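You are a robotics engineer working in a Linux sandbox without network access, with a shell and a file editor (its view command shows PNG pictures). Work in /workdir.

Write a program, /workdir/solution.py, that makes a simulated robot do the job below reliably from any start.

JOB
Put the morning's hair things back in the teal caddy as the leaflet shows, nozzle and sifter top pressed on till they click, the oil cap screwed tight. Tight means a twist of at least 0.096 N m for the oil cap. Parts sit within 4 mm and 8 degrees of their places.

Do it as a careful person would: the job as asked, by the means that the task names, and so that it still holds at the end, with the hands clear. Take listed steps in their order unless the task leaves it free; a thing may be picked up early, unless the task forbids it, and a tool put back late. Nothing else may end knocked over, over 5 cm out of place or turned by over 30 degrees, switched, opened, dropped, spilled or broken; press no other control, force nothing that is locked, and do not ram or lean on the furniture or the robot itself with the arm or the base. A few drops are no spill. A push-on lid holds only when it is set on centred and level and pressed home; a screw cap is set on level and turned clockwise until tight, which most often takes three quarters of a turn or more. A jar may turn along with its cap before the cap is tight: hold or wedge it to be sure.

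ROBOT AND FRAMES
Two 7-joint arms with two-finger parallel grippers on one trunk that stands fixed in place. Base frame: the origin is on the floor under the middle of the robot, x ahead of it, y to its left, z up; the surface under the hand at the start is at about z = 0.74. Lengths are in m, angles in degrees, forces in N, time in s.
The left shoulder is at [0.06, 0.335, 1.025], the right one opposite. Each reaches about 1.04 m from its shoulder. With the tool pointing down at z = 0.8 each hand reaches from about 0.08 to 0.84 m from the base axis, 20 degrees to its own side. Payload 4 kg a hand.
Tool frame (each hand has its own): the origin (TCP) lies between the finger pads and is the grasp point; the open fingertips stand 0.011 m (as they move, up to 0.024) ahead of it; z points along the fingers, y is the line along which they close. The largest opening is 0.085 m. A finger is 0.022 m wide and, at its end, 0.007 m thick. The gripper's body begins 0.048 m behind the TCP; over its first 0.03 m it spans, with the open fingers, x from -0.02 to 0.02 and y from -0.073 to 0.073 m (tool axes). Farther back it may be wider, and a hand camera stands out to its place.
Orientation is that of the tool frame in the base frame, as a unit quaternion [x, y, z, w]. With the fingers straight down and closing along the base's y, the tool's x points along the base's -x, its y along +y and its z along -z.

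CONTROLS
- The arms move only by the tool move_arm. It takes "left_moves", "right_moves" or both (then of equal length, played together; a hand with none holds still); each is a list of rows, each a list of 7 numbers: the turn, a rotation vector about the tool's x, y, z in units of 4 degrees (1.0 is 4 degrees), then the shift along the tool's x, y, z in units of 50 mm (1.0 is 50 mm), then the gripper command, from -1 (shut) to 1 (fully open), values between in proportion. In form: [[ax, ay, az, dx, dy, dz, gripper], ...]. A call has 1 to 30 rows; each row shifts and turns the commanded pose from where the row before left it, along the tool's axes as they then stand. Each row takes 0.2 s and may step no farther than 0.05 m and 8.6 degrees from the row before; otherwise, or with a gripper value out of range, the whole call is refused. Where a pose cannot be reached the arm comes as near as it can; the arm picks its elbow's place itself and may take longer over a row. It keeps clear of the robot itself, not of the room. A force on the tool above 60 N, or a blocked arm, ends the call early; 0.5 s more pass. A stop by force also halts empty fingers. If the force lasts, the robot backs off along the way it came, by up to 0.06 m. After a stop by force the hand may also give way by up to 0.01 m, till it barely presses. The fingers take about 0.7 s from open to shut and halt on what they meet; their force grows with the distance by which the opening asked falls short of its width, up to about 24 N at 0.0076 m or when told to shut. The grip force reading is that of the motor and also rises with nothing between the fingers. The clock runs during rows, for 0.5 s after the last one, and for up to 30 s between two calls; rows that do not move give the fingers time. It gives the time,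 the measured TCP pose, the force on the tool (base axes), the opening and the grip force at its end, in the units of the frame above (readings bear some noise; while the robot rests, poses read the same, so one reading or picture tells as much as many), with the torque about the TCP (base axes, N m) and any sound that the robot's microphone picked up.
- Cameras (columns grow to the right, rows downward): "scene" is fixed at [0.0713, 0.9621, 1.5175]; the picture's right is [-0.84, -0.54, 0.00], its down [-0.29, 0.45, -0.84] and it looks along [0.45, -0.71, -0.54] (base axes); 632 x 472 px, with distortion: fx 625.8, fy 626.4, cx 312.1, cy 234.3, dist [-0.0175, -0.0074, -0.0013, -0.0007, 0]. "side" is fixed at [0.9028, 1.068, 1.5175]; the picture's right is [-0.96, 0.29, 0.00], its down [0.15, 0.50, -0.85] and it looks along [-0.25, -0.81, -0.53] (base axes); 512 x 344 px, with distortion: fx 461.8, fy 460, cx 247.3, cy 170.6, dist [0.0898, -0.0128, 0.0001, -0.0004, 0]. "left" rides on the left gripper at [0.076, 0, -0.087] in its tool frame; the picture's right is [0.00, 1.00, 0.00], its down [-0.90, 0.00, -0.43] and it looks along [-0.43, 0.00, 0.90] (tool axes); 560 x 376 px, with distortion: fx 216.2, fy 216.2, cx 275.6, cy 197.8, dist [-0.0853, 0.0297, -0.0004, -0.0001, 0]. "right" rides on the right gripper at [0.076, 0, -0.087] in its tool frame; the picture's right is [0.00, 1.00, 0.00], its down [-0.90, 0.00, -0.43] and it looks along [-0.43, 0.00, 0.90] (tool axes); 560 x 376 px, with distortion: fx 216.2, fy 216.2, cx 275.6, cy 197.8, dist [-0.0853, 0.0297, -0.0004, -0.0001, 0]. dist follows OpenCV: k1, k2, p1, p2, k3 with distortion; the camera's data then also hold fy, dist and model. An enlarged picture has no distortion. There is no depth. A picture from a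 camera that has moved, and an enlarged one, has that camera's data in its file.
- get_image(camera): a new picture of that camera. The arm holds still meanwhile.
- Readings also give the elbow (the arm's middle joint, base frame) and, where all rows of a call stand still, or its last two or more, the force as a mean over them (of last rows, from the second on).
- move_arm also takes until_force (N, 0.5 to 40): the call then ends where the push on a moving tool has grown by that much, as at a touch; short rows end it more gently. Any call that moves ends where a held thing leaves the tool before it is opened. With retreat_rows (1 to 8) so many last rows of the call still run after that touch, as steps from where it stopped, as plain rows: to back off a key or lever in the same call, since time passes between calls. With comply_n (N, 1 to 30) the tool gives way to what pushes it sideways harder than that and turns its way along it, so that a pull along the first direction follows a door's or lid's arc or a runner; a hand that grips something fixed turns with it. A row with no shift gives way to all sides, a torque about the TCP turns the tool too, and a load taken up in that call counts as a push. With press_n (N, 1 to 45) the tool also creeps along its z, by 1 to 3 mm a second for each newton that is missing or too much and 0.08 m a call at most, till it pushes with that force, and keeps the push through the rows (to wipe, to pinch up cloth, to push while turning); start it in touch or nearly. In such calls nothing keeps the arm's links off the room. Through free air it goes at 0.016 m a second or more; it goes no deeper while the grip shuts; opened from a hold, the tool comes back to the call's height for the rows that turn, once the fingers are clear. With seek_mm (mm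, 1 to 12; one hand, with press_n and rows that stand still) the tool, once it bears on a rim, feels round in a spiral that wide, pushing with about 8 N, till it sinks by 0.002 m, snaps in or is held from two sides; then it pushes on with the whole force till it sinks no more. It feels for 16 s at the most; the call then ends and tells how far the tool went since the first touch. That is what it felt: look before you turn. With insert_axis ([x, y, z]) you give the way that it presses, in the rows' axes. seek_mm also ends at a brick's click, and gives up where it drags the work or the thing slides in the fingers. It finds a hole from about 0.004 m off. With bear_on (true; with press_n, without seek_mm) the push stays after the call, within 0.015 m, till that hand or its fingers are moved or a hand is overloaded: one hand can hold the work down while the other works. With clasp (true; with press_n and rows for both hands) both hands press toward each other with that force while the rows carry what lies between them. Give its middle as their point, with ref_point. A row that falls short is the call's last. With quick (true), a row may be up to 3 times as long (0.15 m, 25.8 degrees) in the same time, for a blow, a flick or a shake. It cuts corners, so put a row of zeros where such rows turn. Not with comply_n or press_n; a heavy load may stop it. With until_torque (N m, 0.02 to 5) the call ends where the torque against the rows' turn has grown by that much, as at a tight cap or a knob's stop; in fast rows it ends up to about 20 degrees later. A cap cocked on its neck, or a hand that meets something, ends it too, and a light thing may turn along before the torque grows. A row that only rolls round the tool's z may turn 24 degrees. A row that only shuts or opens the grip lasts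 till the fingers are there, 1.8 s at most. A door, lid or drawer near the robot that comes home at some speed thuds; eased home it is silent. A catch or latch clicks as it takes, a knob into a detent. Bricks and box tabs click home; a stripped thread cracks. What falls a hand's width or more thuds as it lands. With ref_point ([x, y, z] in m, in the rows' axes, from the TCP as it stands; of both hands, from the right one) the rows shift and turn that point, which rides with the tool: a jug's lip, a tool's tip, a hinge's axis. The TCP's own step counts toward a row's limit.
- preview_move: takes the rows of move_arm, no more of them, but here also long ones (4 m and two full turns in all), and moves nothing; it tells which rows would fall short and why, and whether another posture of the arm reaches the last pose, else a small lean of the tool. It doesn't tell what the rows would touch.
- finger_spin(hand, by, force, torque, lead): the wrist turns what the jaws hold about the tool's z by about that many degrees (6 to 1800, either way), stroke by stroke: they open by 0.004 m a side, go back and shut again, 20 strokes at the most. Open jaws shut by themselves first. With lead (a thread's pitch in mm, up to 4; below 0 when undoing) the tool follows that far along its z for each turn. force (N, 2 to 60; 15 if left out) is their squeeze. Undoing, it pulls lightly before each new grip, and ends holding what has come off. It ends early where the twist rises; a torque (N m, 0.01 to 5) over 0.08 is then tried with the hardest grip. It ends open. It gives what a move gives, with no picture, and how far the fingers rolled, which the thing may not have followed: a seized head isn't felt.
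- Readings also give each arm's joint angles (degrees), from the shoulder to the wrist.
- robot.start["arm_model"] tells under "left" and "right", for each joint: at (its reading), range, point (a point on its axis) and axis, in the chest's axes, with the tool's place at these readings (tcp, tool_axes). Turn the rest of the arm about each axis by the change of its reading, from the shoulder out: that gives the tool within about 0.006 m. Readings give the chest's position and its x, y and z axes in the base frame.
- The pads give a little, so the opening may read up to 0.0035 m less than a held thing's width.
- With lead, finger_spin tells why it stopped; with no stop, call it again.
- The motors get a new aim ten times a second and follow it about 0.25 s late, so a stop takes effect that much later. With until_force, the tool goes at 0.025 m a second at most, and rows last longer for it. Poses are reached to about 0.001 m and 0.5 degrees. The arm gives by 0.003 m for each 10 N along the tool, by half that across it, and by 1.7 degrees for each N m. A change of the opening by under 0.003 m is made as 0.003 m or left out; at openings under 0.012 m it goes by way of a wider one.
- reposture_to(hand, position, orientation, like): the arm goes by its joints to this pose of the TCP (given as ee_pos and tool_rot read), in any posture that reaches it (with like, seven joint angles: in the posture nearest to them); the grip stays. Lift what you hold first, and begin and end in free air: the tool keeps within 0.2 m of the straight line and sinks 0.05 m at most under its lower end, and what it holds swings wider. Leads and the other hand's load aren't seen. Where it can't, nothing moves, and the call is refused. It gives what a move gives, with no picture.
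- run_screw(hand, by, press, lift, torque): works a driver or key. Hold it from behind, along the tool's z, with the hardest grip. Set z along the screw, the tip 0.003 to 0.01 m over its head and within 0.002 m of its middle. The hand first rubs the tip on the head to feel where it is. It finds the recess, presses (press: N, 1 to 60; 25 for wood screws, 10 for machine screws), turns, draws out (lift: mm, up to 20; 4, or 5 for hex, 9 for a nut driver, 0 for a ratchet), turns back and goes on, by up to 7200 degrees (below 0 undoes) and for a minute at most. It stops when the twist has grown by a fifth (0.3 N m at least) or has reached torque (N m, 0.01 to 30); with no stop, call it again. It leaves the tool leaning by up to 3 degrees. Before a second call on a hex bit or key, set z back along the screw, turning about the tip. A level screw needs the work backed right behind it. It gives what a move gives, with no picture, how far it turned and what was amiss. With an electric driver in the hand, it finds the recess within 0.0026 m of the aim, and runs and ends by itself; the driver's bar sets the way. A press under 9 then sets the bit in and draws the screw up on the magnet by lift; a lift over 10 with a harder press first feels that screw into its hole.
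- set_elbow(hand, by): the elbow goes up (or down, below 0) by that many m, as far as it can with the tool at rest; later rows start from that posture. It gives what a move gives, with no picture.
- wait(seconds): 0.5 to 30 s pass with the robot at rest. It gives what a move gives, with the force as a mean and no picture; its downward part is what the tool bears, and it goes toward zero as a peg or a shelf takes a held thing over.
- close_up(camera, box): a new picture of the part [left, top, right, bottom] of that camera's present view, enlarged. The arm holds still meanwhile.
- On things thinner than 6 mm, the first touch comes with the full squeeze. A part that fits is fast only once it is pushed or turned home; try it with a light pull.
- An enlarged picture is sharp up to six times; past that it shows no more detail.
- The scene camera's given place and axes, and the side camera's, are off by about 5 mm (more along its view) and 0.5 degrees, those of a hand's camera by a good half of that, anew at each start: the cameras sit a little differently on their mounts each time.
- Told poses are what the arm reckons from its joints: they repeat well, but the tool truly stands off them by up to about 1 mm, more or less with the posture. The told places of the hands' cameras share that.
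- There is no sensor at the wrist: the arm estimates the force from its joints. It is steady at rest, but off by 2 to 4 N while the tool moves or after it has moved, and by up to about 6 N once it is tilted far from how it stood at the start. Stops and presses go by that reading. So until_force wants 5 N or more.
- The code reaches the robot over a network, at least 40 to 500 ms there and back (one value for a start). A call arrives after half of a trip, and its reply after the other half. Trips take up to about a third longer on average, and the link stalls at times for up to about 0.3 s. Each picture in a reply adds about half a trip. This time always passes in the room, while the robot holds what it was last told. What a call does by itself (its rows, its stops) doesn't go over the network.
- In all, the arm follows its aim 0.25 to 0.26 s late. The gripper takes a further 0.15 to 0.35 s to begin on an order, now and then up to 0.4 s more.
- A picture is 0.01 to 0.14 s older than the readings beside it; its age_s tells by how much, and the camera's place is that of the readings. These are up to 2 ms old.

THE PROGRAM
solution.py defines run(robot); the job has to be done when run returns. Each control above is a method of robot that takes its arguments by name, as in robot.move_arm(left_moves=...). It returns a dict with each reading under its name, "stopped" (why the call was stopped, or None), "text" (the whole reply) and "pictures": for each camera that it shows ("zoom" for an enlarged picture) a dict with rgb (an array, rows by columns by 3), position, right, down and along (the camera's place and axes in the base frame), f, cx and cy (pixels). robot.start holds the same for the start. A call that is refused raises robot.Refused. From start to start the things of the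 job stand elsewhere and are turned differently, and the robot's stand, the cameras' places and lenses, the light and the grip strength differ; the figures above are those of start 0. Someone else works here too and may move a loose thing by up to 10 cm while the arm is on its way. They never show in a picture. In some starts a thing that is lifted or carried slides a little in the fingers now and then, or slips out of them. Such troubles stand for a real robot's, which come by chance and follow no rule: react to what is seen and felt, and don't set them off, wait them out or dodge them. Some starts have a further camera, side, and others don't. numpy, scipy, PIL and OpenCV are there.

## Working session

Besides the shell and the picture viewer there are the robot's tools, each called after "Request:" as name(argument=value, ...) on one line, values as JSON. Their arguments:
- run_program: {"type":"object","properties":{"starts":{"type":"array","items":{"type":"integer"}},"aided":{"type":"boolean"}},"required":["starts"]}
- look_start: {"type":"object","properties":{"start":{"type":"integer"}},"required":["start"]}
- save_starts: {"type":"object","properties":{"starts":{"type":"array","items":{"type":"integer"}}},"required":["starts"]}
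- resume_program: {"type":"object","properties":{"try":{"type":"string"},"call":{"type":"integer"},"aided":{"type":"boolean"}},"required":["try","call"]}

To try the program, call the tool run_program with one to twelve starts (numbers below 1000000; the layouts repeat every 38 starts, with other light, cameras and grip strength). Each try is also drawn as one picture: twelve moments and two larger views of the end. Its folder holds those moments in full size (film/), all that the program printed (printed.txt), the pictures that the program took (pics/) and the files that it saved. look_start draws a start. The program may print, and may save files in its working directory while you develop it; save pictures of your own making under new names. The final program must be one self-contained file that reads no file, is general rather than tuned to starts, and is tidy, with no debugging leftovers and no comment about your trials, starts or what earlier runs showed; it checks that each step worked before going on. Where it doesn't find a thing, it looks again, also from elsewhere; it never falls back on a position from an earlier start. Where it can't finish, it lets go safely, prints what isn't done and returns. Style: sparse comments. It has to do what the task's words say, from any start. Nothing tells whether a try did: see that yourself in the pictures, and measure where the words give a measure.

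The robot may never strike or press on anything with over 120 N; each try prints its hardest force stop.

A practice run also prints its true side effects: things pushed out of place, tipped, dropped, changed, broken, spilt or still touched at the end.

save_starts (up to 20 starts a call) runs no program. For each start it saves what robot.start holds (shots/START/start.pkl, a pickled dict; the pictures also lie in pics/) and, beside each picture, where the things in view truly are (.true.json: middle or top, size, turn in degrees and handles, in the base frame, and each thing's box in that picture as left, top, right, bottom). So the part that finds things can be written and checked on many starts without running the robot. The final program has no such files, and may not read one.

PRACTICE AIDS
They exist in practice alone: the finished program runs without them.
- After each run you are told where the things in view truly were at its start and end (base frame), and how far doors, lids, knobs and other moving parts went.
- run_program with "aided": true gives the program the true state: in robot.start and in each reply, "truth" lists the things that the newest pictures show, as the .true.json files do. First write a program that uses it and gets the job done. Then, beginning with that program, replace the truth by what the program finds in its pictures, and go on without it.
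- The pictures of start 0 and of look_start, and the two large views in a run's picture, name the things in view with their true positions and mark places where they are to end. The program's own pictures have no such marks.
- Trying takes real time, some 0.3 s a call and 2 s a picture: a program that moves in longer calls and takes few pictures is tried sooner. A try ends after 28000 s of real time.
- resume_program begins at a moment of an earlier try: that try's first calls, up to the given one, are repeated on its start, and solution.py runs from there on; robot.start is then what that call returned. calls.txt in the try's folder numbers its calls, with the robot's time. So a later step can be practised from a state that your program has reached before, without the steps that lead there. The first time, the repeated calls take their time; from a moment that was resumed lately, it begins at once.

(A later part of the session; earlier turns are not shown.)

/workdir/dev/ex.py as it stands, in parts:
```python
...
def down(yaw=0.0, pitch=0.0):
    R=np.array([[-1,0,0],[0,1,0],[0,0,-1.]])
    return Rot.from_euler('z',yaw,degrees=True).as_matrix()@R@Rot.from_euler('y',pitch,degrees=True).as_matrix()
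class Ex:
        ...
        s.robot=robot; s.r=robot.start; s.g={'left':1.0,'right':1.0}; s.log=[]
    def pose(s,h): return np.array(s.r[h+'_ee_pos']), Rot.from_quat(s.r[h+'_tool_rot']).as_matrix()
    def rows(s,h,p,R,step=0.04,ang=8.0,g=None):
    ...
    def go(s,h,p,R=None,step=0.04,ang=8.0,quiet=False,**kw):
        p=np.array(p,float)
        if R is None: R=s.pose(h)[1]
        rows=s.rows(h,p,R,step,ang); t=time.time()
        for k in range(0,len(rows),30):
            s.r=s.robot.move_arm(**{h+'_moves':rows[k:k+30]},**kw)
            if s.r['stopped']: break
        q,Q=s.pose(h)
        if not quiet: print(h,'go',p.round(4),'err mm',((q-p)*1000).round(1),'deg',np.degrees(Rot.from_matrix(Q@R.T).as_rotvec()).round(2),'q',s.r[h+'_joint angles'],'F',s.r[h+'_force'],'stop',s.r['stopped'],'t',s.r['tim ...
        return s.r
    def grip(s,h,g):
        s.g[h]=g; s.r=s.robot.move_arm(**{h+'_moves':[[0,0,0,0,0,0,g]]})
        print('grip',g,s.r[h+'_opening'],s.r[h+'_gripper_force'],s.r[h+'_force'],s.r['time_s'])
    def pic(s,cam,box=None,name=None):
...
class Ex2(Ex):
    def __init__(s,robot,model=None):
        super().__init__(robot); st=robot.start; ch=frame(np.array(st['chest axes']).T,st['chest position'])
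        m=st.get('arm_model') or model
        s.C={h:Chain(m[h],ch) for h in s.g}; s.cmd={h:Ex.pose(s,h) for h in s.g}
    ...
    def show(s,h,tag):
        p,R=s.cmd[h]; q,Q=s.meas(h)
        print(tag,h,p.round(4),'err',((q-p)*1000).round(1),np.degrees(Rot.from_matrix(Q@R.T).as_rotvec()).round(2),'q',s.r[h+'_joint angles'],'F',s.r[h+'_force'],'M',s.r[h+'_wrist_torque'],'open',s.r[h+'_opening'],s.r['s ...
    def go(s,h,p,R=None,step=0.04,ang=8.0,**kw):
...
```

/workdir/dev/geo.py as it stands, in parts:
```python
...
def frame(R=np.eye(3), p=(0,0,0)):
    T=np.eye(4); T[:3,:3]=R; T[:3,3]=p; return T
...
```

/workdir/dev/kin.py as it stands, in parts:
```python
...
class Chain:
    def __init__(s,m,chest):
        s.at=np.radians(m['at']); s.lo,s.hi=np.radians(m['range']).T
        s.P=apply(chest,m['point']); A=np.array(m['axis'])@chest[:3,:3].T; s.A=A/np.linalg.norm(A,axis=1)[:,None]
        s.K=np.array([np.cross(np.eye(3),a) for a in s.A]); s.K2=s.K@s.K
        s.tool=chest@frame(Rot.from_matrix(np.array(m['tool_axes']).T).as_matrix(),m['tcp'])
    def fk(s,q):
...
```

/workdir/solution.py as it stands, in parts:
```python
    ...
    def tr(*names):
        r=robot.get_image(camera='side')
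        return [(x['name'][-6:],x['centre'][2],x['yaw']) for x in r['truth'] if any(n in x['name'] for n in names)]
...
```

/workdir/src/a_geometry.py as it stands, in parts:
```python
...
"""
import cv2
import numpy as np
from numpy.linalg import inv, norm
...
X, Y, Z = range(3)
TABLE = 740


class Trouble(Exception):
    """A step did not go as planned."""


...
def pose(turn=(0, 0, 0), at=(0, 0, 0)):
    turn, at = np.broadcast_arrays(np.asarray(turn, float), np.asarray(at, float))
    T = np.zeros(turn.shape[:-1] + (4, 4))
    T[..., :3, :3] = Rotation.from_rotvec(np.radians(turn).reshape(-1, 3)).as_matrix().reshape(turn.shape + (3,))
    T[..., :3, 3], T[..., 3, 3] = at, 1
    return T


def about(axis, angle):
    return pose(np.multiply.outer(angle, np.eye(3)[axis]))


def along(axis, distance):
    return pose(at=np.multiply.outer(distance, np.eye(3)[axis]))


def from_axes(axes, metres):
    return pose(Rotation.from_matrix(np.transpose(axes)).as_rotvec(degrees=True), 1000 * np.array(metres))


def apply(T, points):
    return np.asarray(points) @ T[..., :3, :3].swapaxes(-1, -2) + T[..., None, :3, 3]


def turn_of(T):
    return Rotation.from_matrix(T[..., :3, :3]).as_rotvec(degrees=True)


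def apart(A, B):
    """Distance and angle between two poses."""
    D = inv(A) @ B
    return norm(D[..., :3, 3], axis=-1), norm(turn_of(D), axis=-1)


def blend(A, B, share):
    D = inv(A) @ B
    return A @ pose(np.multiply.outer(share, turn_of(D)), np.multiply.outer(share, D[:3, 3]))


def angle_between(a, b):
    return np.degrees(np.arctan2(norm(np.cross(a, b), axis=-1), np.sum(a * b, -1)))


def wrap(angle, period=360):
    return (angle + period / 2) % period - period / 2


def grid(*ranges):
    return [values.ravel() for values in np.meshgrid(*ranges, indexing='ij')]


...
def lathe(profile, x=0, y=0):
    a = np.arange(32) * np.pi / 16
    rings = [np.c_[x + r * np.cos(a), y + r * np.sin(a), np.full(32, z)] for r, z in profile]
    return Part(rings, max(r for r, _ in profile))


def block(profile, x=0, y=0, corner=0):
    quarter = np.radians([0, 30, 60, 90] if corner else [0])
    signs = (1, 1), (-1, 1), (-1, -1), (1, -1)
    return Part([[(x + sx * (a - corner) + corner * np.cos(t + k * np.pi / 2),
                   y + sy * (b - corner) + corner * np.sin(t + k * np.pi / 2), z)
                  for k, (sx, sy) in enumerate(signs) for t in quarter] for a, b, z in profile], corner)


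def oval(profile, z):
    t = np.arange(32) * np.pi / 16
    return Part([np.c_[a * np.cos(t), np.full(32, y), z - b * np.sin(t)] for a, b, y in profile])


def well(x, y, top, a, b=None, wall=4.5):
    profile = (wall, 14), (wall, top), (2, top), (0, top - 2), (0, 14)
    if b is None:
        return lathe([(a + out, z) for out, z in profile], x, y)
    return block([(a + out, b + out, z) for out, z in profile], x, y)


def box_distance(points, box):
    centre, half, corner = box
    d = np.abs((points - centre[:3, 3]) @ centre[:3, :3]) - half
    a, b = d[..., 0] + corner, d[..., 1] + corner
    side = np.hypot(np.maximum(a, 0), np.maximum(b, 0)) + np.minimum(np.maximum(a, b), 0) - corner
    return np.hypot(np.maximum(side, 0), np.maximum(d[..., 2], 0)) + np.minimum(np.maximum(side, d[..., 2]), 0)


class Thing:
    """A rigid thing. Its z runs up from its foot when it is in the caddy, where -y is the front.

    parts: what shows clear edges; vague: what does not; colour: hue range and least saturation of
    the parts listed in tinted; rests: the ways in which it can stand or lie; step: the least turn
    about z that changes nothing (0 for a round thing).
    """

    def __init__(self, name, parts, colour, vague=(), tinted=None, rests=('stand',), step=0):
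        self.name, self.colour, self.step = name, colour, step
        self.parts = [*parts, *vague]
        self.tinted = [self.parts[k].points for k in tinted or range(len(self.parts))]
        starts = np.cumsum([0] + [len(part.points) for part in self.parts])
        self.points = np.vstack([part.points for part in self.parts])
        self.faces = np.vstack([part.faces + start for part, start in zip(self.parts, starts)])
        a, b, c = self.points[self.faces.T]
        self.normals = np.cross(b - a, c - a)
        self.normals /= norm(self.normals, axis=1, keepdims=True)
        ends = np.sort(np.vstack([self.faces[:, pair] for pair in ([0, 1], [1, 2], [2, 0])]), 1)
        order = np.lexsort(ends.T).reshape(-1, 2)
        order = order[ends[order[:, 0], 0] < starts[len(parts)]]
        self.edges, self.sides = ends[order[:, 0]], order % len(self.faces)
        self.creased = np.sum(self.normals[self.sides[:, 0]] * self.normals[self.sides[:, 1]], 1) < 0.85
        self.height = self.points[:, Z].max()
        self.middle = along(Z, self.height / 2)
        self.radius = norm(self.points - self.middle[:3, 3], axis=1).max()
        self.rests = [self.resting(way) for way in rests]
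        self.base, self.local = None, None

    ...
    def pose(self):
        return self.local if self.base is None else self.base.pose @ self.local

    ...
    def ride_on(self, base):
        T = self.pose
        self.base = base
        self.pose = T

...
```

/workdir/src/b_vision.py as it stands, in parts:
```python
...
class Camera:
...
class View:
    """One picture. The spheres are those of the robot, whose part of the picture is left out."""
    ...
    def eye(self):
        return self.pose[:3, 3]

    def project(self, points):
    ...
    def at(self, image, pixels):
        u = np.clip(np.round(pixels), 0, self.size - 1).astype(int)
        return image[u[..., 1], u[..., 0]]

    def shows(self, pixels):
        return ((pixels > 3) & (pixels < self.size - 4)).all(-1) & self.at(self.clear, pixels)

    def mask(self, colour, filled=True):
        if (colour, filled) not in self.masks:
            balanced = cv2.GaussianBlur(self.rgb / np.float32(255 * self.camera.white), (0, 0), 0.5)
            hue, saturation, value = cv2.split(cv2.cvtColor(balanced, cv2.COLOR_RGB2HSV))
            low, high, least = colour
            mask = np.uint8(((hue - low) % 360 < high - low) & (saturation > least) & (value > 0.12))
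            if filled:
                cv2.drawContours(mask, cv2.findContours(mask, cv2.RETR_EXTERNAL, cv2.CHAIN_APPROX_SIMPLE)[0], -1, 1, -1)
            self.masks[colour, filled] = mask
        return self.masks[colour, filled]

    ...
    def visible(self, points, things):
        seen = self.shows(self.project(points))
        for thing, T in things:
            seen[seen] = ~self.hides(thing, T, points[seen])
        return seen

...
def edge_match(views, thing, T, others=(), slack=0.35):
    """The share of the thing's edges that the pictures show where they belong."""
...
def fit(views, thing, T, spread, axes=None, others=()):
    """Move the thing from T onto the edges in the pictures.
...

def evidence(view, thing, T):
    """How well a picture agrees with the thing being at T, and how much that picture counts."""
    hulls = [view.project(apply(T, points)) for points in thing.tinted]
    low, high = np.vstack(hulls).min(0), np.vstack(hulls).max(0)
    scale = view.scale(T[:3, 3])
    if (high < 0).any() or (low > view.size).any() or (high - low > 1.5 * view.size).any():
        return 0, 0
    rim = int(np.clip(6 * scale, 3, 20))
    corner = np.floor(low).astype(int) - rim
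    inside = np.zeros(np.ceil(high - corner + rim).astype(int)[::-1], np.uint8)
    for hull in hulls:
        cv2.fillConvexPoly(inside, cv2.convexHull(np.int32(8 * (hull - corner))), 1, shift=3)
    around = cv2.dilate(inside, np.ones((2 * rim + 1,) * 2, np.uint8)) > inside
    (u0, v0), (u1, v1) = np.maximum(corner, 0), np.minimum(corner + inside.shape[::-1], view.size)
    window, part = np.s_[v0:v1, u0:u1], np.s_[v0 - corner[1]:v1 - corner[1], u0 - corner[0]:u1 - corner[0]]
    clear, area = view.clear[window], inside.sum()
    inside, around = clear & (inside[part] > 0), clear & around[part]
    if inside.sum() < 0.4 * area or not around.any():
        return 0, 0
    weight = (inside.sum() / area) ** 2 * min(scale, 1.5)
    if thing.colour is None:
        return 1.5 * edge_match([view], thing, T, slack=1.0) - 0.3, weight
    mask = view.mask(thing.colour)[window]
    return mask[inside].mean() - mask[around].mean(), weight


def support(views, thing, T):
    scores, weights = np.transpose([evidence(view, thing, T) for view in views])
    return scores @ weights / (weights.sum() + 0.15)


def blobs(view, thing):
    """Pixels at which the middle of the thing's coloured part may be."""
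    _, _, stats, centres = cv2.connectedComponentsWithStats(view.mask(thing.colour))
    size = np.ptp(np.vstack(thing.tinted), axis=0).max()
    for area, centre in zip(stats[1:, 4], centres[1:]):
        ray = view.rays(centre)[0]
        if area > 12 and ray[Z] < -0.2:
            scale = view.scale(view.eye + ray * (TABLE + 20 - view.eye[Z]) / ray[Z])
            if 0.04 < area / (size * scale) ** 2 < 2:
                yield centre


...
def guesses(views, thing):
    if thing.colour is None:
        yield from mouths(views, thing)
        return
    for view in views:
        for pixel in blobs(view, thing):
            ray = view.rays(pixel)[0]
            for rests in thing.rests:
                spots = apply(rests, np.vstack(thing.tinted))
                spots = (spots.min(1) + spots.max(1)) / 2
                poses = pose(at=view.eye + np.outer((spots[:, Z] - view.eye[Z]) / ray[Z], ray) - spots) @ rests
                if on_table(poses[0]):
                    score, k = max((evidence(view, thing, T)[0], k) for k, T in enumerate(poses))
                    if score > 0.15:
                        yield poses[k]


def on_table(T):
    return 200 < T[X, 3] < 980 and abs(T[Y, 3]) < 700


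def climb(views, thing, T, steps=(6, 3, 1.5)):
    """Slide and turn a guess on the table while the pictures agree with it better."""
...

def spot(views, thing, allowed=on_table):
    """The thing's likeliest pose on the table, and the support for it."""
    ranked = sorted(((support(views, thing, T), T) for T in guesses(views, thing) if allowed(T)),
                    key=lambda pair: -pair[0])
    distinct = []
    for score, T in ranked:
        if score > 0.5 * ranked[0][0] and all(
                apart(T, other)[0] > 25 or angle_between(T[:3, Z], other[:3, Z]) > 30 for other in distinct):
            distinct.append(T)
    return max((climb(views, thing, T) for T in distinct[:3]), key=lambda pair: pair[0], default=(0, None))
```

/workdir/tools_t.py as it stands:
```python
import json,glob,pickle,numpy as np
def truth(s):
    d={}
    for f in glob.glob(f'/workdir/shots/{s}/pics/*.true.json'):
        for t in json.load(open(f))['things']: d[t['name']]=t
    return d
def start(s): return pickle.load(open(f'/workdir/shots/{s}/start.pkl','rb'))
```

```bash
cd /workdir && cat > src/c_arm.py <<'EOF'


# ---------------------------------------------------------------- arms

def fingertip(opening):
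    """How far the fingertips stand ahead of the TCP."""
    return 24 - 57.15 + np.sqrt(57.15 ** 2 - (opening / 2 - 6) ** 2)


def hand_spheres(opening):
    """Rows of x, y, z and radius in the tool frame."""
    half, tip = opening / 2, fingertip(opening)
    side = [(x, half + 3.5, tip - back, 3.5) for x in (-7.5, 0, 7.5) for back in (3.5, 11, 18.5, 26, 33.5)]
    side += [(x, half + y, tip, 0) for x in (-11, 11) for y in (0, 7)]
    side += [(x, half + 7, tip - back, 6.5) for x in (-4.5, 4.5) for back in (21, 32)]
    side += [(x, y, z, 11) for x in (-9, 9) for y, z in (
        (half + 6, tip - 47), (half + 22, tip - 47), (half / 2 + 38, tip / 2 - 56), (half / 2 + 14, tip / 2 - 54),
        (56, -70), (52, -88), (20, -60))]
    side += [(60, 22, -148, 30)]
    body = [(0, 0, z, r) for z, r in ((-90, 42), (-135, 46), (-180, 48), (-225, 48), (-270, 48))]
    body += [(-41, 0, -93, 19), (-41, 0, -110, 19), (82, 0, -97, 22), (55, 0, -104, 16)]
    return np.vstack([side, np.multiply(side, [1, -1, 1, 1]), body])


class Arm:
    def __init__(self, robot, name):
        self.robot, self.name = robot, name
        start, model = robot.start, robot.start['arm_model'][name]
        chest = from_axes(start['chest axes'], start['chest position'])
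        self.zero = np.array(model['at'])
        self.pivots = apply(chest, 1000 * np.array(model['point']))
        self.axes = np.array(model['axis']) @ chest[:3, :3].T
        self.axes /= norm(self.axes, axis=1, keepdims=True)
        self.cross = np.cross(np.eye(3), self.axes[:, None])
        self.tool = chest @ from_axes(model['tool_axes'], model['tcp'])
        self.shoulder, self.wrist = self.pivots[1], apply(inv(self.tool), self.pivots)[5]
        self.side = np.sign(self.shoulder[Y])
        self.read(start)
        self.aim, self.asked, self.held = self.pose, 85, None

    def read(self, reply):
        name = self.name
        turn = Rotation.from_quat(reply[name + '_tool_rot']).as_rotvec(degrees=True)
        self.pose = pose(turn, 1000 * np.array(reply[name + '_ee_pos']))
        self.joints = np.array(reply[name + '_joint angles'])
        self.opening, self.squeeze = 1000 * reply[name + '_opening'], reply[name + '_gripper_force']
        self.force, self.torque = np.array(reply[name + '_force']), np.array(reply[name + '_wrist_torque'])
        self.stopped, self.heard = reply.get('stopped'), str(reply.get('heard', ''))

    def forward(self, joints):
        """The tool's pose, a point on each joint's axis, and the axes."""
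        turn = np.radians(joints - self.zero)[..., None, None]
        links = np.zeros(turn.shape[:-2] + (4, 4))
        links[..., :3, :3] = R = np.eye(3) + np.sin(turn) * self.cross + (1 - np.cos(turn)) * (self.cross @ self.cross)
        links[..., :3, 3], links[..., 3, 3] = self.pivots - (R @ self.pivots[..., None])[..., 0], 1
        for k in range(1, 7):
            links[..., k, :, :] = links[..., k - 1, :, :] @ links[..., k, :, :]
        R = links[..., :3, :3]
        return (links[..., 6, :, :] @ self.tool, (R @ self.pivots[..., None])[..., 0] + links[..., :3, 3],
                (R @ self.axes[..., None])[..., 0])

    def newton(self, joints, goals, free, columns):
        """One step of the free joints toward the goals, and the error before it."""
        tools, pivots, axes = self.forward(joints)
        offset = (goals - tools)[..., :3, 3] / 300
        twist = np.cross(tools[..., :3, columns], goals[..., :3, columns], axis=-2).sum(-1) / min(len(columns), 2)
        moves = np.cross(axes, tools[..., None, :3, 3] - pivots) / 300
        if len(columns) == 1:
            axes = axes - axes @ tools[..., :3, Z, None] * tools[..., None, :3, Z]
        slope = np.concatenate([moves, axes], -1) * np.array(free)[:, None]
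        error = np.concatenate([offset, twist], -1)
        step = slope @ np.linalg.solve(slope.swapaxes(-1, -2) @ slope + 1e-4 * np.eye(6), error[..., None])
        step = np.degrees(step[..., 0])
        return joints + step / np.maximum(1, np.abs(step).max(-1, keepdims=True) / 20), norm(error, axis=-1)

    def natural(self, goals):
        """Joint angles with the elbow on top; NaN where there are none."""
        reach = apply(goals, [self.wrist])[..., 0, :] - self.shoulder
        joints = np.tile([0., 40, 0, 70, 0, 70, 0], reach.shape[:-1] + (1,))
        joints[..., 0] = np.degrees(np.arctan2(reach[..., Y], reach[..., X])) * self.axes[0, Z]
        for _ in range(14):
            joints, error = self.newton(joints, goals, (1, 1, 0, 1, 1, 1, 0), [Z])
        tools, _, axes = self.forward(joints)
        now, then = tools[..., :3, X], goals[..., :3, X]
        joints[..., 6] = np.degrees(np.arctan2(np.sum(np.cross(now, then) * axes[..., 6, :], -1), np.sum(now * then, -1)))
        found = (error < 2e-3) & (np.sum(tools[..., :3, Z] * goals[..., :3, Z], -1) > 0)
        return np.where(found[..., None], joints, np.nan)

    def follow(self, tools):
        """The joint angles that the arm is expected to take along a path."""
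        joints, path = self.joints, []
        for tool in tools:
            for _ in range(3):
                joints = self.newton(joints, tool, (1,) * 7, [X, Y, Z])[0]
            path.append(joints)
        return np.array(path)

    @staticmethod
    def strain(joints):
        """A cost that grows near the joints' limits and near a straight elbow or wrist."""
        low, high = np.array([[-130, -60, -140, 16, -140, 14, -163], [130, 110, 140, 139, 140, 112, 163]])
        margin = np.minimum(joints - low, high - joints)
        cost = np.sum((np.maximum(0, 1 - margin / [30, 20, 30, 20, 40, 20, 40]) * 2.5) ** 2, -1)
        return np.where((margin > 0).all(-1), cost, np.inf)

    def spheres(self, joints=None, opening=None, tools=None, load=True):
        """Centres and radii that cover the arm, the hand and what it holds."""
        modelled, pivots, _ = self.forward(self.joints if joints is None else joints)
        if tools is None:
            tools = self.pose if joints is None else modelled
        hand = hand_spheres(self.opening if opening is None else opening)
        if self.held and load:
            skin = apply(self.held.local, self.held.skin)
            hand = np.vstack([hand, np.c_[skin, np.zeros(len(skin))]])
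        share = np.linspace(0, 1, 7)[:, None]
        links = [pivots[..., [a], :] * (1 - share) + pivots[..., [b], :] * share for a, b in ((1, 3), (3, 5))]
        return np.concatenate([apply(tools, hand[:, :3]), *links], -2), np.r_[hand[:, 3], np.full(14, 55)]

    def send(self, steps, **options):
        command = self.asked / 42.5 - 1
        rows = [[*map(float, turn_of(step) / 4), *map(float, step[:3, 3] / 50), float(command)] for step in steps]
        self.read(self.robot.move_arm(**{self.name + '_moves': rows}, **options))

    def move(self, tools, stride=45, **options):
        """Pass through the poses. The robot keeps its own commanded pose, which aim keeps track of."""
        path = [self.aim]
        for tool in tools:
            distance, angle = apart(path[-1], tool)
            count = 1 + int(max(distance / stride, angle / 8.4))
            path += list(blend(path[-1], tool, np.arange(1, count + 1) / count))
        steps = inv(path[:-1]) @ path[1:]
        for k in range(0, len(steps), 30):
            self.send(steps[k:k + 30], **options)
            if self.stopped:
                break
        self.aim = self.pose if self.stopped else blend(path[-1], self.pose, 0.4)
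        self.check_hold()

    def go(self, tool, within=2.0, stride=25):
        """Move straight to a pose through free air."""
        for _ in range(3):
            distance, angle = apart(self.pose, tool)
            if distance < within and angle < within / 2.5 + 0.2:
                return
            self.move([tool], stride)
            if self.stopped:
                break
        distance, angle = apart(self.pose, tool)
        if distance > 3 or angle > 2:
            raise Trouble(f'the {self.name} hand did not get where it was sent')

    def feel(self, tool, force=8, stride=10):
        """Move straight toward a pose until something is touched; returns how far short it ended."""
        self.move([tool], stride, until_force=force)
        return apart(self.pose, tool)[0]

    def press(self, force, seek):
        """Press straight down, feeling round for the way in."""
        self.send([np.eye(4)] * 10, press_n=force, seek_mm=seek, insert_axis=[*map(float, -self.pose[Z, :3])])
        self.aim = self.pose

    def grip(self, opening):
        self.asked = np.clip(opening, 0, 85)
        self.send([np.eye(4)])

    def rest(self):
        self.read(self.robot.wait(seconds=0.5))

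    def raise_elbow(self):
        self.read(self.robot.set_elbow(hand=self.name, by=0.15))

    def let_go(self):
        thing, self.held = self.held, None
        thing.ride_on(None)

    def check_hold(self):
        if self.held and (self.opening < self.width - 4.5 or 'left the' in str(self.stopped)):
            name = self.held.name
            self.let_go()
            raise Trouble(f'the {name} slipped out of the fingers')
EOF
cat > src/d_things.py <<'EOF'


# ---------------------------------------------------------------- the things

class Grips:
    """Tool poses in a thing's frame: turned about its axis by spin, and by pitch about the closing line.

    The axis passes between the pads at the given height, inset from the fingertips.
    """

    def __init__(self, width, back, spin, pitch, height, inset, cost):
        self.width, self.back, self.spin, self.pitch, self.cost = width, back, spin, pitch, cost
        self.poses = along(Z, height) @ about(Z, spin) @ about(Y, 180 + pitch) @ along(Z, inset - fingertip(width))


class Item(Thing):
    """A thing that goes in the caddy.

    seat: where its foot ends on its parent; depth: how far it travels from first contact; symmetry: the
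    least turn that leaves it as the leaflet shows. top and side: the grip's width, the least height of
    the pads (top) or their height (side), and the spins that suit.
    """

    def __init__(self, name, parts, colour, parent, seat, depth, top, side, symmetry=15, **more):
        super().__init__(name, parts, colour, **more)
        self.parent, self.offset, self.depth, self.symmetry = parent, pose(at=seat), depth, symmetry
        self.placed, self.facing_known = False, symmetry < 360 or colour is not None
        width, low, spins = top
        inset = min(15, (self.height - low) / 2 - 3)
        spin, pitch = grid(spins, np.arange(-32, 33, 8))
        rise = inset * np.cos(np.radians(pitch)) + 11 * np.abs(np.sin(np.radians(pitch)))
        back, cost = self.height - low + 25, (pitch / 9) ** 2
        self.top = Grips(width, back, spin, pitch, low + rise, inset, cost)
        self.under = Grips(width, 50, spin, 180 + pitch, min(low + 6, 16) - rise, inset, cost)
        width, height, spins = side
        spin, way, lean, inset = grid(spins, (-90, 90), (-20, -10, 0, 10, 20), (14, 9, 6, 3.5, 1.5))
        self.side = Grips(width, 65, spin, way + lean, height, inset, (lean / 9) ** 2 + 12 / inset)
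        self.skin = np.vstack([apply(centre, [(x, y, z) for z in np.linspace(-c, c, int(c / 7) + 2) for x, y in (
            (a, 0), (0, b), (-a, 0), (0, -b), *[(i * (a - 0.3 * r), j * (b - 0.3 * r)) for i in (-1, 1) for j in (-1, 1)])])
            for centre, (a, b, c), r in (part.box for part in self.parts)])

    @property
    def seat(self):
        return self.parent.pose @ self.offset

    def grips_at(self, T):
        return self.top if T[Z, Z] > 0.7 else self.under if T[Z, Z] < -0.7 else self.side


def catalogue():
    """The caddy, the wooden rest, and the items in the leaflet's order."""
    any_way, square = np.arange(0, 360, 15), np.arange(0, 360, 90)
    caddy = Thing('caddy', [block([(120, 70, 2), (120, 70, 13.5)], corner=2), well(-82, -30, 42, 20.5, 20.5),
                            well(0, -34, 34, 26.8), well(82, -30, 42, 21.8), well(-45, 42, 69, 8.8),
                            well(45, 42, 59, 11.8, 3.8, wall=5)], (140, 178, 0.12), step=180)
    rest = Thing('wooden rest', [block([(50, 90, 0), (50, 90, 6)])], (26, 42, 0.2), step=180)
    bottle = Item('oil bottle', [block([(19.7, 19.7, 0), (19.7, 19.7, 86)], corner=3),
                                 lathe([(10, 86), (10, 108), (6, 108), (6, 90)])], (8, 32, 0.45),
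                  caddy, (-82, -30, 14), 28, (40, 56, square), (40, 24, square), 180, rests=('stand', 'back'), step=90)
    nozzle = Item('nozzle', [lathe([(5, 0), (6.2, 1.5), (6.2, 7), (10.2, 7), (10.2, 10), (6, 10), (6, 21), (1.9, 29)])],
                  (90, 138, 0.22), bottle, (0, 0, 101), 7, (12.5, 12, any_way), (20.4, -0.5, any_way),
                  rests=('stand', 'nose'))
    cap = Item('oil cap', [lathe([(14.7, 0), (14.7, 42.5), (13.2, 44)])], (35, 58, 0.45),
               bottle, (0, 0, 96), 34, (29, 20, any_way), (29, 5, any_way), rests=('stand', 'back', 'head'))
    shaker = Item('powder shaker', [lathe([(21, 0), (21, 105), (17, 105), (17, 117), (13.4, 117), (13.4, 95)])], None,
                  caddy, (82, -30, 14), 28, (42, 74, any_way), (42, 40, any_way), 360, rests=('stand', 'back'))
    sifter = Item('sifter top', [lathe([(21, 0), (21, 18), (19, 20)])], (322, 355, 0.22),
                  shaker, (0, 0, 105), 12, (42, 2.5, any_way), (42, 0, any_way), rests=('stand', 'back', 'head'))
    jar = Item('hair band jar', [lathe([(27, 46), (27, 56.5), (25.5, 58)])], (177, 198, 0.35),
               caddy, (0, -34, 14), 20, (54, 40, any_way), (51, 20, any_way),
               vague=[lathe([(25.7, 0), (25.7, 46)])], tinted=[0], rests=('stand', 'back', 'head'))
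    brush = Item('hairbrush', [lathe([(6.5, 0), (8, 2), (8, 99)]), oval([(23, 37.5, -4), (23, 37.5, 8)], 132)],
                 (8, 30, 0.45), caddy, (-45, 42, 14), 55, (46, 117, (90, 270)), (16, 68, any_way), 360,
                 vague=[oval([(21, 35, -17), (19, 33, -4)], 132)], tinted=[0, 1], rests=('back', 'face'), step=360)
    comb = Item('comb', [block([(8, 3, 0), (11, 3, 3), (11, 3, 78)]), block([(5.7, 3, 78), (5.7, 3, 175)], x=-5.3)],
                (208, 245, 0.25), caddy, (45, 42, 14), 45, (6, 140, (0, 180)), (22, 62, (90, 270)), 360,
                vague=[block([(14.3, 2, 79), (14.3, 2, 174)], x=14.7)], rests=('back', 'face'), step=360)
    return caddy, rest, [bottle, nozzle, cap, shaker, sifter, jar, brush, comb]
EOF
cat > build.sh <<'EOF'
cat /workdir/src/[a-z]_*.py > /workdir/dev/main.py
EOF
sh build.sh; cat > dev/t_spot.py <<'EOF'
import sys,time; sys.path[:0]=['/workdir/dev','/workdir']
from main import *
from tools_t import *
N={'caddy':'hair care caddy','wooden rest':'wooden rest','oil bottle':'coconut oil bottle','nozzle':'dripper nozzle','oil cap':'oil cap','powder shaker':'powder shaker','sifter top':'sifter top','hair band jar':'hair band jar','hairbrush':'small hairbrush','comb':'wide-tooth comb'}
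class R: pass
def views_of(s):
    r=R(); r.start=start(s); arms=[Arm(r,h) for h in('left','right')]
    sp=[a.spheres() for a in arms]; sp=(np.vstack([x[0] for x in sp]),np.hstack([x[1] for x in sp]))
    return {k:View(p,Camera(),sp) for k,p in r.start['pictures'].items()}
if __name__=='__main__':
  for s in map(int,sys.argv[1:]):
    V=views_of(s); t=truth(s); caddy,rest,items=catalogue(); t0=time.time(); o=[]
    for th in [caddy,rest]+items:
        sc,T=spot(list(V.values()),th); tr=t.get(N[th.name])
        if T is None or tr is None: o.append('  %-12s'%('--' if T is None else '?%.2f'%sc)); continue
        c=apply(T,[(th.points.min(0)+th.points.max(0))/2])[0]; e=norm(c[:2]-np.array(tr['centre'][:2])*1000)
        ye=wrap(np.degrees(np.arctan2(T[1,0],T[0,0]))-tr['yaw'],th.step) if th.step else 0
        bad=e>14 or abs(ye)>14 or abs(angle_between(T[:3,2],np.array([0,0,1.]))-tr['tilt'])>20
        o.append('%s%.2f %3.0f %3.0f '%('*' if bad else ' ',sc,e,ye))
    print('%2d'%s,''.join(o),'%.1fs'%(time.time()-t0),flush=True)
EOF
export OMP_NUM_THREADS=1 OPENBLAS_NUM_THREADS=1; python3 dev/t_spot.py $(seq 0 18) > tmp/o1.txt 2>&1 & python3 dev/t_spot.py $(seq 19 37) > tmp/o2.txt 2>&1; wait; echo "    caddy         rest          bottle        nozzle        cap           shaker        sifter        jar           brush         comb"; cat tmp/o1.txt tmp/o2.txt
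```

```text
    caddy         rest          bottle        nozzle        cap           shaker        sifter        jar           brush         comb
 0  0.80   1  -0  0.50   2   0  0.59   2   7  0.62   1   0  0.52   1   0  0.67   2   0 *0.76   0   0  0.63   3   0  0.36   5  -1 *0.32  22   1  3.4s
 1  0.61   2  -1 *0.45  18 -13 *0.42   7  22  0.45   2   0 *0.67   1   0  0.56   2   0 *0.64   8   0  0.54  13   0 *0.32  40   2 *0.34  16 173  3.7s
 2  0.76   4  -1 *0.47  34  -8  0.49   4   1  0.42   4   0 *0.52   3   0  0.54   8   0  0.64   3   0  0.62   2   0 *0.36  19  -0  0.49  10   1  3.9s
 3  0.73   2  -0 *0.48  27 -12 *0.45  51   9 *0.33   3   0  0.44   3   0 *0.43 196   0  0.52   4   0  0.65   2   0  0.38   2   1 *0.55  24   2  4.1s
 4  0.71   5   2 *0.41  22 -15  0.53   6   6  0.48   5   0  0.65   6   0 *0.37 181   0 *0.52   5   0  0.68   2   0 *0.39  24   3 *0.42   7 173  3.6s
 5  0.70   5   1   ?0.45        0.54   5   4 *0.47   6   0 *0.56   5   0  0.56   3   0 *0.69   4   0  0.64   4   0 *0.36  18   3 *0.44  16   3  3.5s
 6  0.53   1  -1 *0.52  18   2  0.65   9  -1 *0.47   5   0 *0.53   4   0  0.58   4   0 *0.64   2   0  0.62   3   0  0.40   4  -0  0.48  13   1  4.0s
 7  0.71   5  -0 *0.47  31  -1  0.56   4   1  0.58   4   0 *0.70   2   0  0.45   9   0  0.60   4   0  0.74   5   0  0.51   3   1 *0.45   7 175  3.7s
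 8  0.67   3   0 *0.47  20 -13  0.59   5  -4  0.47   5   0  0.61   1   0  0.61   5   0 *0.61   5   0  0.67   2   0 *0.31  10 -169 *0.28  16 174  2.8s
 9  0.72   2   1 *0.42  19 -14  0.57   2   4  0.50   2   0 *0.66   1   0  0.61   2   0  0.75   1   0  0.71   1   0  0.43   3  -1 *0.30   7 176  3.0s
10  0.66   5  -0 *0.45  24 -10  0.51   2  -1  0.37   4   0 *0.53   2   0  0.53   3   0 *0.56   3   0 *0.48 724   0 *0.36  21 -176  0.32  11  -3  3.4s
11  0.67   2  -1   ?0.46       *0.48   8  18  0.52   4   0 *0.60   6   0  0.60   4   0 *0.65   8   0  0.62   5   0 *0.32  45   0 *0.48  15   4  3.5s
12  0.78   6  -1 *0.48  21  -1  0.48  10  -7 *0.51   7   0 *0.59   5   0  0.59  13   0  0.70   4   0  0.70   2   0 *0.40  25   2 *0.56  15   1  4.0s
13  0.75   6  -0  0.57   7  -1  0.60   4   7  0.29  13   0 *0.68   3   0  0.68  10   0  0.70   3   0  0.70   1   0  0.49   5   0 *0.35  24  -2  4.1s
14  0.64   7  -0 *0.41  28 -15  0.50  11 -10  0.42   3   0 *0.58   5   0  0.46   4   0 *0.66   5   0  0.66   2   0 *0.31  14   5  0.32  13   3  3.9s
15  0.77   2   1 *0.42  18 -18  0.58   7   8 *0.55   5   0  0.65   2   0  0.56   2   0 *0.72   3   0  0.64   3   0 *0.40  15   1 *0.45  14 178  3.8s
16  0.74   4  -0 *0.48  27  -0  0.58   3   1  0.58   1   0 *0.74   2   0  0.69   7   0  0.76   2   0  0.75   7   0  0.48   7  -1  0.43   5   2  3.5s
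17  0.71   3   0  0.58   4  -0  0.56   5  10  0.50   2   0 *0.64   2   0  0.66   4   0 *0.73   2   0  0.65   1   0  0.49   6  -0 *0.29  53 172  3.3s
18  0.70   3  -0   ?0.49        0.51   2   6  0.46   2   0 *0.59 666   0  0.44   2   0 *0.52  17   0  0.63   2   0 *0.36   4 -173 *0.27  29  -1  4.1s
19  0.73   5   1  0.54  10   1  0.53   5  -9  0.52   7   0 *0.49   5   0  0.52   4   0 *0.67   4   0 *0.63 773   0 *0.34  23  -0 *0.39   6 180  3.6s
20  0.71   2   0 *0.49  18  -1  0.65   4  -5  0.51   2   0 *0.64   3   0  0.61   6   0  0.65   4   0 *0.53 741   0  0.48   6   0 *0.49  16 172  3.7s
21  0.64   3   0 *0.48  24  -1 *0.35   3  18  0.41   7   0 *0.49   7   0  0.62   2   0 *0.51   3   0 *0.56 835   0 *0.40   9 -176  0.38   9   3  3.6s
22  0.70   6   0 *0.53  18  -4  0.41   0  -5  0.44   1   0 *0.61   2   0  0.51   5   0  0.67  10   0  0.72   2   0  0.30  12   7 *0.28  63 173  3.3s
23  0.77   2  -0  0.56  11  -0  0.59   4   9  0.53   5   0 *0.62   7   0  0.55   9   0  0.68   6   0  0.66   5   0 *0.42   3 179  0.36  12  -1  2.9s
24  0.74   2   1 *0.51  16   0  0.52   3   5  0.61   2   0 *0.68   1   0  0.58   4   0 *0.75   2   0  0.73   2   0  0.31   8   5  0.56   7   4  2.8s
25  0.72   2  -0   ?0.38       *0.58   6  15  0.43   4   0 *0.64 403   0 *0.56  18   0  0.61   3   0 *0.57 527   0 *0.31  22  -0 *0.45  18   2  3.6s
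26  0.69   3   1  0.54  13  -0  0.55  12   2  0.40   2   0 *0.51   2   0  0.59   3   0 *0.66   2   0  0.65   4   0 *0.40  19   2 *0.37  26 178  3.4s
27  0.64   5   1  0.54  10  -3  0.35  12   1  0.33   3   0  0.51   2   0  0.57   4   0 *0.57   4   0  0.68   3   0  0.47   8   1 *0.40  28 170  4.1s
28  0.73   4  -1 *0.48  24   1  0.55   4  -7  0.55   3   0 *0.66 607   0 *0.35 205   0 *0.80   1   0  0.72   3   0 *0.48  15   0 *0.47  13 176  3.7s
29  0.67  10   1 *0.47  22 -15  0.65   6  -2  0.62   6   0  0.64  12   0  0.69   9   0  0.61   0   0  0.66  10   0 *0.37  34 -179 *0.29   9 -179  3.8s
30  0.66   4   1 *0.48  31  -1 *0.56   2 -24 *0.33   7   0 *0.68   0   0 *0.30 693   0 *0.73   1   0  0.73   2   0 *0.45   9 -179  0.41   3   0  4.0s
31  0.72   3   1 *0.49  28  -5  0.51   6   0  0.43   5   0 *0.59   2   0 *0.32 259   0  0.62   3   0  0.58   5   0  0.35   7   0 *0.29  10 176  4.6s
32  0.73   5   0  0.62   8   2  0.49   7   4  0.41   6   0 *0.66   5   0  0.63  11   0 *0.62   4   0  0.69   4   0 *0.40  28   3 *0.21  61  -7  3.3s
33  0.70   2  -0 *0.42  21 -14  0.64   3  -3  0.49   1   0 *0.59   4   0  0.60   1   0 *0.70   0   0  0.65   1   0  0.49   3   1  0.29  12   0  4.0s
34  0.70   3   1 *0.52  29  -1 *0.61   2 -16  0.39   2   0 *0.64   3   0  0.70   3   0  0.70   3   0 *0.59 809   0 *0.30  32   9  0.49   3   4  3.8s
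35  0.55   3   1 *0.43  31 -13  0.52  11  -4  0.31   4   0 *0.56  15   0  0.63   1   0 *0.71   7   0  0.63   4   0 *0.34  23  -3 *0.24  20   4  3.4s
36  0.60   3   0 *0.36  27  14  0.41   3   1  0.30   6   0 *0.56 706   0 *0.39  34   0  0.56   8   0 *0.50 934   0  0.26  11  -0 *0.39  27   4  3.3s
37  0.81   4  -0 *0.49  15 -13  0.55   6   2 *0.58   4   0 *0.58   5   0  0.66   8   0  0.71   7   0  0.70   9   0 *0.27  55 -10 *0.40  15   3  3.3s
```

```bash
cd /workdir && python3 - <<'EOF'
import re
p='src/b_vision.py'; s=open(p).read()
s=s.replace('''            low, high, least = colour
            mask = np.uint8(((hue - low) % 360 < high - low) & (saturation > least) & (value > 0.12))
            if filled:
                cv2.drawContours(mask, cv2.findContours(mask, cv2.RETR_EXTERNAL, cv2.CHAIN_APPROX_SIMPLE)[0], -1, 1, -1)
''','''            mask = np.uint8(np.any([(hue > low) & (hue < high) & (saturation > least) & (value > 0.12)
                                    for low, high, least in np.reshape(colour, (-1, 3))], 0))
            if filled:
                borders = cv2.findContours(mask, cv2.RETR_EXTERNAL, cv2.CHAIN_APPROX_SIMPLE)[0]
                cv2.drawContours(mask, borders, -1, 1, -1)
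''')
a=s.index('def evidence'); b=s.index('def support')
s=s[:a]+'''def evidence(view, thing, T):
    """How well a picture agrees with the thing being at T, and how much that picture counts."""
    hulls = [view.project(apply(T, part.points)) for part in thing.parts]
    low, high = np.vstack(hulls).min(0), np.vstack(hulls).max(0)
    if (high < 0).any() or (low > view.size).any() or (high - low > 3 * view.size).any():
        return 0, 0
    scale = view.scale(T[:3, 3])
    rim = int(np.clip(6 * scale, 3, 20))
    corner = np.floor(low).astype(int) - rim
    drawn = np.zeros(np.ceil(high - corner + rim).astype(int)[::-1], np.uint8)
    for k in np.argsort([-norm((T @ part.box[0])[:3, 3] - view.eye) for part in thing.parts]):
        cv2.fillConvexPoly(drawn, cv2.convexHull(np.int32(8 * (hulls[k] - corner))), 1 + (k >= thing.plain), shift=3)
    around = (cv2.dilate(np.uint8(drawn == 1), np.ones((2 * rim + 1,) * 2, np.uint8)) > 0) & (drawn == 0)
    (u0, v0), (u1, v1) = np.maximum(corner, 0), np.minimum(corner + drawn.shape[::-1], view.size)
    window, part = np.s_[v0:v1, u0:u1], np.s_[v0 - corner[1]:v1 - corner[1], u0 - corner[0]:u1 - corner[0]]
    inside, around = view.clear[window] & (drawn[part] == 1), view.clear[window] & around[part]
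    shown = inside.sum() / (np.sum(drawn == 1) + 1)
    if shown < 0.3 or not around.any():
        return 0, 0
    weight = shown ** 2 * min(scale, 1.5)
    if thing.colour is None:
        return 1.5 * edge_match([view], thing, T, slack=1.0) - 0.3, weight
    mask = view.mask(thing.colour)[window]
    return mask[inside].mean() - mask[around].mean(), weight


'''+s[b:]
s=s.replace("size = np.ptp(np.vstack(thing.tinted), axis=0).max()","size = np.ptp(thing.tinted, axis=0).max()")
s=s.replace("spots = apply(rests, np.vstack(thing.tinted))\n                spots = (spots.min(1) + spots.max(1)) / 2","spots = apply(rests, [(thing.tinted.min(0) + thing.tinted.max(0)) / 2])[:, 0]")
a=s.index('def spot')
s=s[:a]+'''def spot(views, thing, allowed=on_table):
    """The thing's likeliest pose on the table, and the support for it."""
    def odds(found):
        score, T = found
        unusual = np.abs(T[Z, :3] - thing.rests[0][0, Z, :3]).max() > 0.5
        return score - 0.12 * unusual - max(0, abs(T[Y, 3]) - 470) / 400

    ranked = sorted(((support(views, thing, T), T) for T in guesses(views, thing) if allowed(T)), key=odds, reverse=True)
    distinct = []
    for score, T in ranked:
        if score > 0.5 * ranked[0][0] and all(
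                norm(T[:3, 3] - other[:3, 3]) > 25 or apart(T, other)[1] > 45 for other in distinct):
            distinct.append(T)
    return max((climb(views, thing, T) for T in distinct[:4]), key=odds, default=(0, None))
'''
open(p,'w').write(s)
p='src/a_geometry.py'; s=open(p).read()
s=s.replace('''    parts: what shows clear edges; vague: what does not; colour: hue range and least saturation of
    the parts listed in tinted; rests: the ways in which it can stand or lie; step: the least turn
    about z that changes nothing (0 for a round thing).''','''    parts: what shows clear edges and the colour (hue range and least saturation); vague: what does
    not; rests: the ways in which it can stand or lie; step: the least turn about z that leaves its
    outline the same (0 for a round thing).''')
s=s.replace("vague=(), tinted=None, rests","vague=(), rests")
s=s.replace('''        self.parts = [*parts, *vague]
        self.tinted = [self.parts[k].points for k in tinted or range(len(self.parts))]
''','''        self.parts, self.plain = [*parts, *vague], len(parts)
        self.tinted = np.vstack([part.points for part in parts])
''')
open(p,'w').write(s)
p='src/d_things.py'; s=open(p).read()
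s=s.replace(", tinted=[0], rests",", rests").replace(", tinted=[0, 1], rests",", rests")
s=s.replace("(26, 42, 0.2), step=180","((26, 42, 0.2), (208, 245, 0.2)), step=180")
open(p,'w').write(s)
EOF
cat > src/e_plan.py <<'EOF'


# ---------------------------------------------------------------- planning

class Planner:
    """Knows what stands where, and chooses grips, viewpoints and paths that keep clear of it."""

    def __init__(self, arms):
        self.arms = arms
        self.caddy, self.board, self.items = catalogue()
        self.fence_in(740, -370, 2000)
        self.fences.append((pose(at=(700, 0, TABLE)), np.array([450, 900, 135]), 0))

    def fence_in(self, back, right, left):
        """Stand-ins for what surrounds the things: the leaning leaflet, the wall and the rollers."""
        self.back = back
        leaflet = pose((0, 20, 0), (back, 0, TABLE)) @ pose(at=(100, 0, 140))
        wall = min(right - 100, -470, self.arms[1].pose[Y, 3] - 110)
        self.fences = [(leaflet, np.array([100, 1500, 145]), 0),
                       (pose(at=(500, wall - 100, 1000)), np.array([1000, 100, 1000]), 0),
                       (pose(at=(700, left + 300, TABLE)), np.array([250, 300, 64]), 0)]

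    def other(self, arm):
        return self.arms[arm is self.arms[0]]

    def ground(self, points):
        if self.board.local is None:
            return TABLE
        flat = np.concatenate([points[..., :2], np.full_like(points[..., 2:], TABLE)], -1)
        return TABLE + 6 * (box_distance(flat, self.board.boxes()[0]) < 6)

    def room(self, arm, centres, radii, skip=()):
        """Each sphere's distance from the things and the other arm, and its height over the table."""
        boxes = self.fences + [box for thing in (self.caddy, *self.items) if thing.local is not None
                               and thing is not arm.held and thing not in skip for box in thing.boxes()]
        gap = np.min([box_distance(centres, box) for box in boxes], 0)
        if self.other(arm) not in skip:
            others, sizes = self.other(arm).spheres(load=False)
            squares = np.sum(centres ** 2, -1)[..., None] + np.sum(others ** 2, -1) - 2 * centres @ others.T
            gap = np.minimum(gap, np.min(np.sqrt(np.abs(squares)) - sizes * 1.3, -1))
        return gap - radii, centres[..., Z] - radii - self.ground(centres)

    def rate(self, arm, tools, opening=None, skip=(), load=True, cost=0):
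        """Add the cost of each tool pose: infinite where it is out of reach or touches something."""
        cost = cost + np.zeros(len(tools))
        open_ = np.flatnonzero(np.isfinite(cost))
        if len(open_):
            joints = arm.natural(tools[open_])
            cost[open_] += arm.strain(joints)
            joints, open_ = joints[np.isfinite(cost[open_])], open_[np.isfinite(cost[open_])]
        if len(open_):
            gap, height = (values.min(-1) for values in
                           self.room(arm, *arm.spheres(joints, opening, tools[open_], load), skip))
            cost[open_] += np.where((gap > 2) & (height > 1), (np.maximum(0, 25 - gap) / 7) ** 2, np.inf)
        return cost

    def rate_grips(self, arm, thing, tools, grips, lift, cost):
        """The cost of gripping at these poses, of backing off from them and of lifting straight up."""
        skip = thing, self.other(arm), None if thing.parent is self.caddy else thing.parent
        return np.max([self.rate(arm, poses, grips.width + 2 * PLAY, skip, False, cost) for poses in (
            tools, tools @ along(Z, -grips.back), along(Z, lift) @ tools)], 0)

    def rate_pick(self, arm, thing, T):
        grips = thing.grips_at(T)
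        tools = T @ grips.poses
        steep = np.where(tools[:, Z, Z] < -0.78, grips.cost + (tools[:, Z, Y] / 0.1) ** 2, np.inf)
        return self.rate_grips(arm, thing, tools, grips, self.lift(thing, T), steep)

    def lift(self, thing, T):
        return 25 + thing.depth * (norm(T[:3, 3] - thing.seat[:3, 3]) < thing.depth + 10)

    def rate_place(self, arm, thing):
        """For each top grip, the cost of the best way to bring the thing to its seat."""
        grips = thing.top
        cost = self.rate_grips(arm, thing, thing.seat @ grips.poses, grips, thing.depth + HOVER, grips.cost)
        alike = (grips.pitch[:, None] == grips.pitch) & ((grips.spin[:, None] - grips.spin) % thing.symmetry == 0)
        return np.where(alike, cost, np.inf).min(1)

    def choose_pick(self, thing, T, places=None):
        """The hand and grip that get the thing home most easily: at once, by a handover, or by setting it down."""
        places = places or {arm: self.rate_place(arm, thing) for arm in self.arms}
        grips, options = thing.grips_at(T), []
        for arm in self.arms:
            onward = places[arm] if grips is thing.top else places[self.other(arm)].min()
            cost = self.rate_pick(arm, thing, T) + np.minimum(onward if thing.facing_known else np.inf, DETOUR)
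            cost += np.abs(np.nan_to_num(arm.natural(T @ grips.poses)[:, 6]) - arm.joints[6]) / 150
            options.append((cost.min() - arm.side * T[Y, 3] / 150, arm, cost.argmin()))
        cost, arm, k = min(options, key=lambda option: option[0])
        return cost, arm, grips, grips.poses[k]

    def choose_seat(self, arm, thing):
        """The turn on its seat with which the held thing is best brought home, or None."""
        spins = np.arange(0, 360, thing.symmetry)
        tools = thing.seat @ about(Z, spins) @ inv(thing.local)
        cost = self.rate_grips(arm, thing, tools, thing.top, thing.depth + HOVER, 0)
        cost += np.abs(np.nan_to_num(arm.natural(tools)[:, 6]) - arm.joints[6]) / 100
        return spins[cost.argmin()] if np.isfinite(cost.min()) else None

    def choose_stand(self, arm, thing, rest):
        """Where and how turned to set the held thing down, so that it is easy to go on from there."""
        x, y = grid(np.arange(400, 640, 30), np.arange(-300, 360, 30))
        spots = pose(at=np.c_[x, y, np.zeros(len(x))])
        spots = spots[np.argsort(np.hypot(x - 470, y - np.clip(self.caddy.pose[Y, 3], -50, 100)))]
        places, options = {hand: self.rate_place(hand, thing) for hand in self.arms}, []
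        for spin in np.arange(0, 360, 30):
            poses = spots @ about(Z, spin) @ rest
            skin = apply(poses, thing.skin)
            free = self.room(arm, skin, 0, [self.other(arm)])[0].min(1) > 30
            free &= box_distance(skin, self.board.boxes()[0]).min(1) > 20
            poses = poses[free & (skin[..., X].min(1) > 335)][:20]
            tools = poses @ inv(thing.local)
            cost = self.rate_grips(arm, thing, tools, arm.grips, 25, np.arange(len(poses)) / 4)
            if np.isfinite(cost).any():
                T = poses[cost.argmin()]
                options.append((cost.min() + min(self.choose_pick(thing, T, places)[0], 3 * DETOUR), T))
        if not options:
            raise Trouble(f'there is no room to set the {thing.name} down')
        return min(options, key=lambda option: option[0])[1]

    def choose_handover(self, giver, thing):
        """The giver's pose and the taker's grip for passing the thing from a side grip to a top grip, or None."""
        taker, grips = self.other(giver), thing.top
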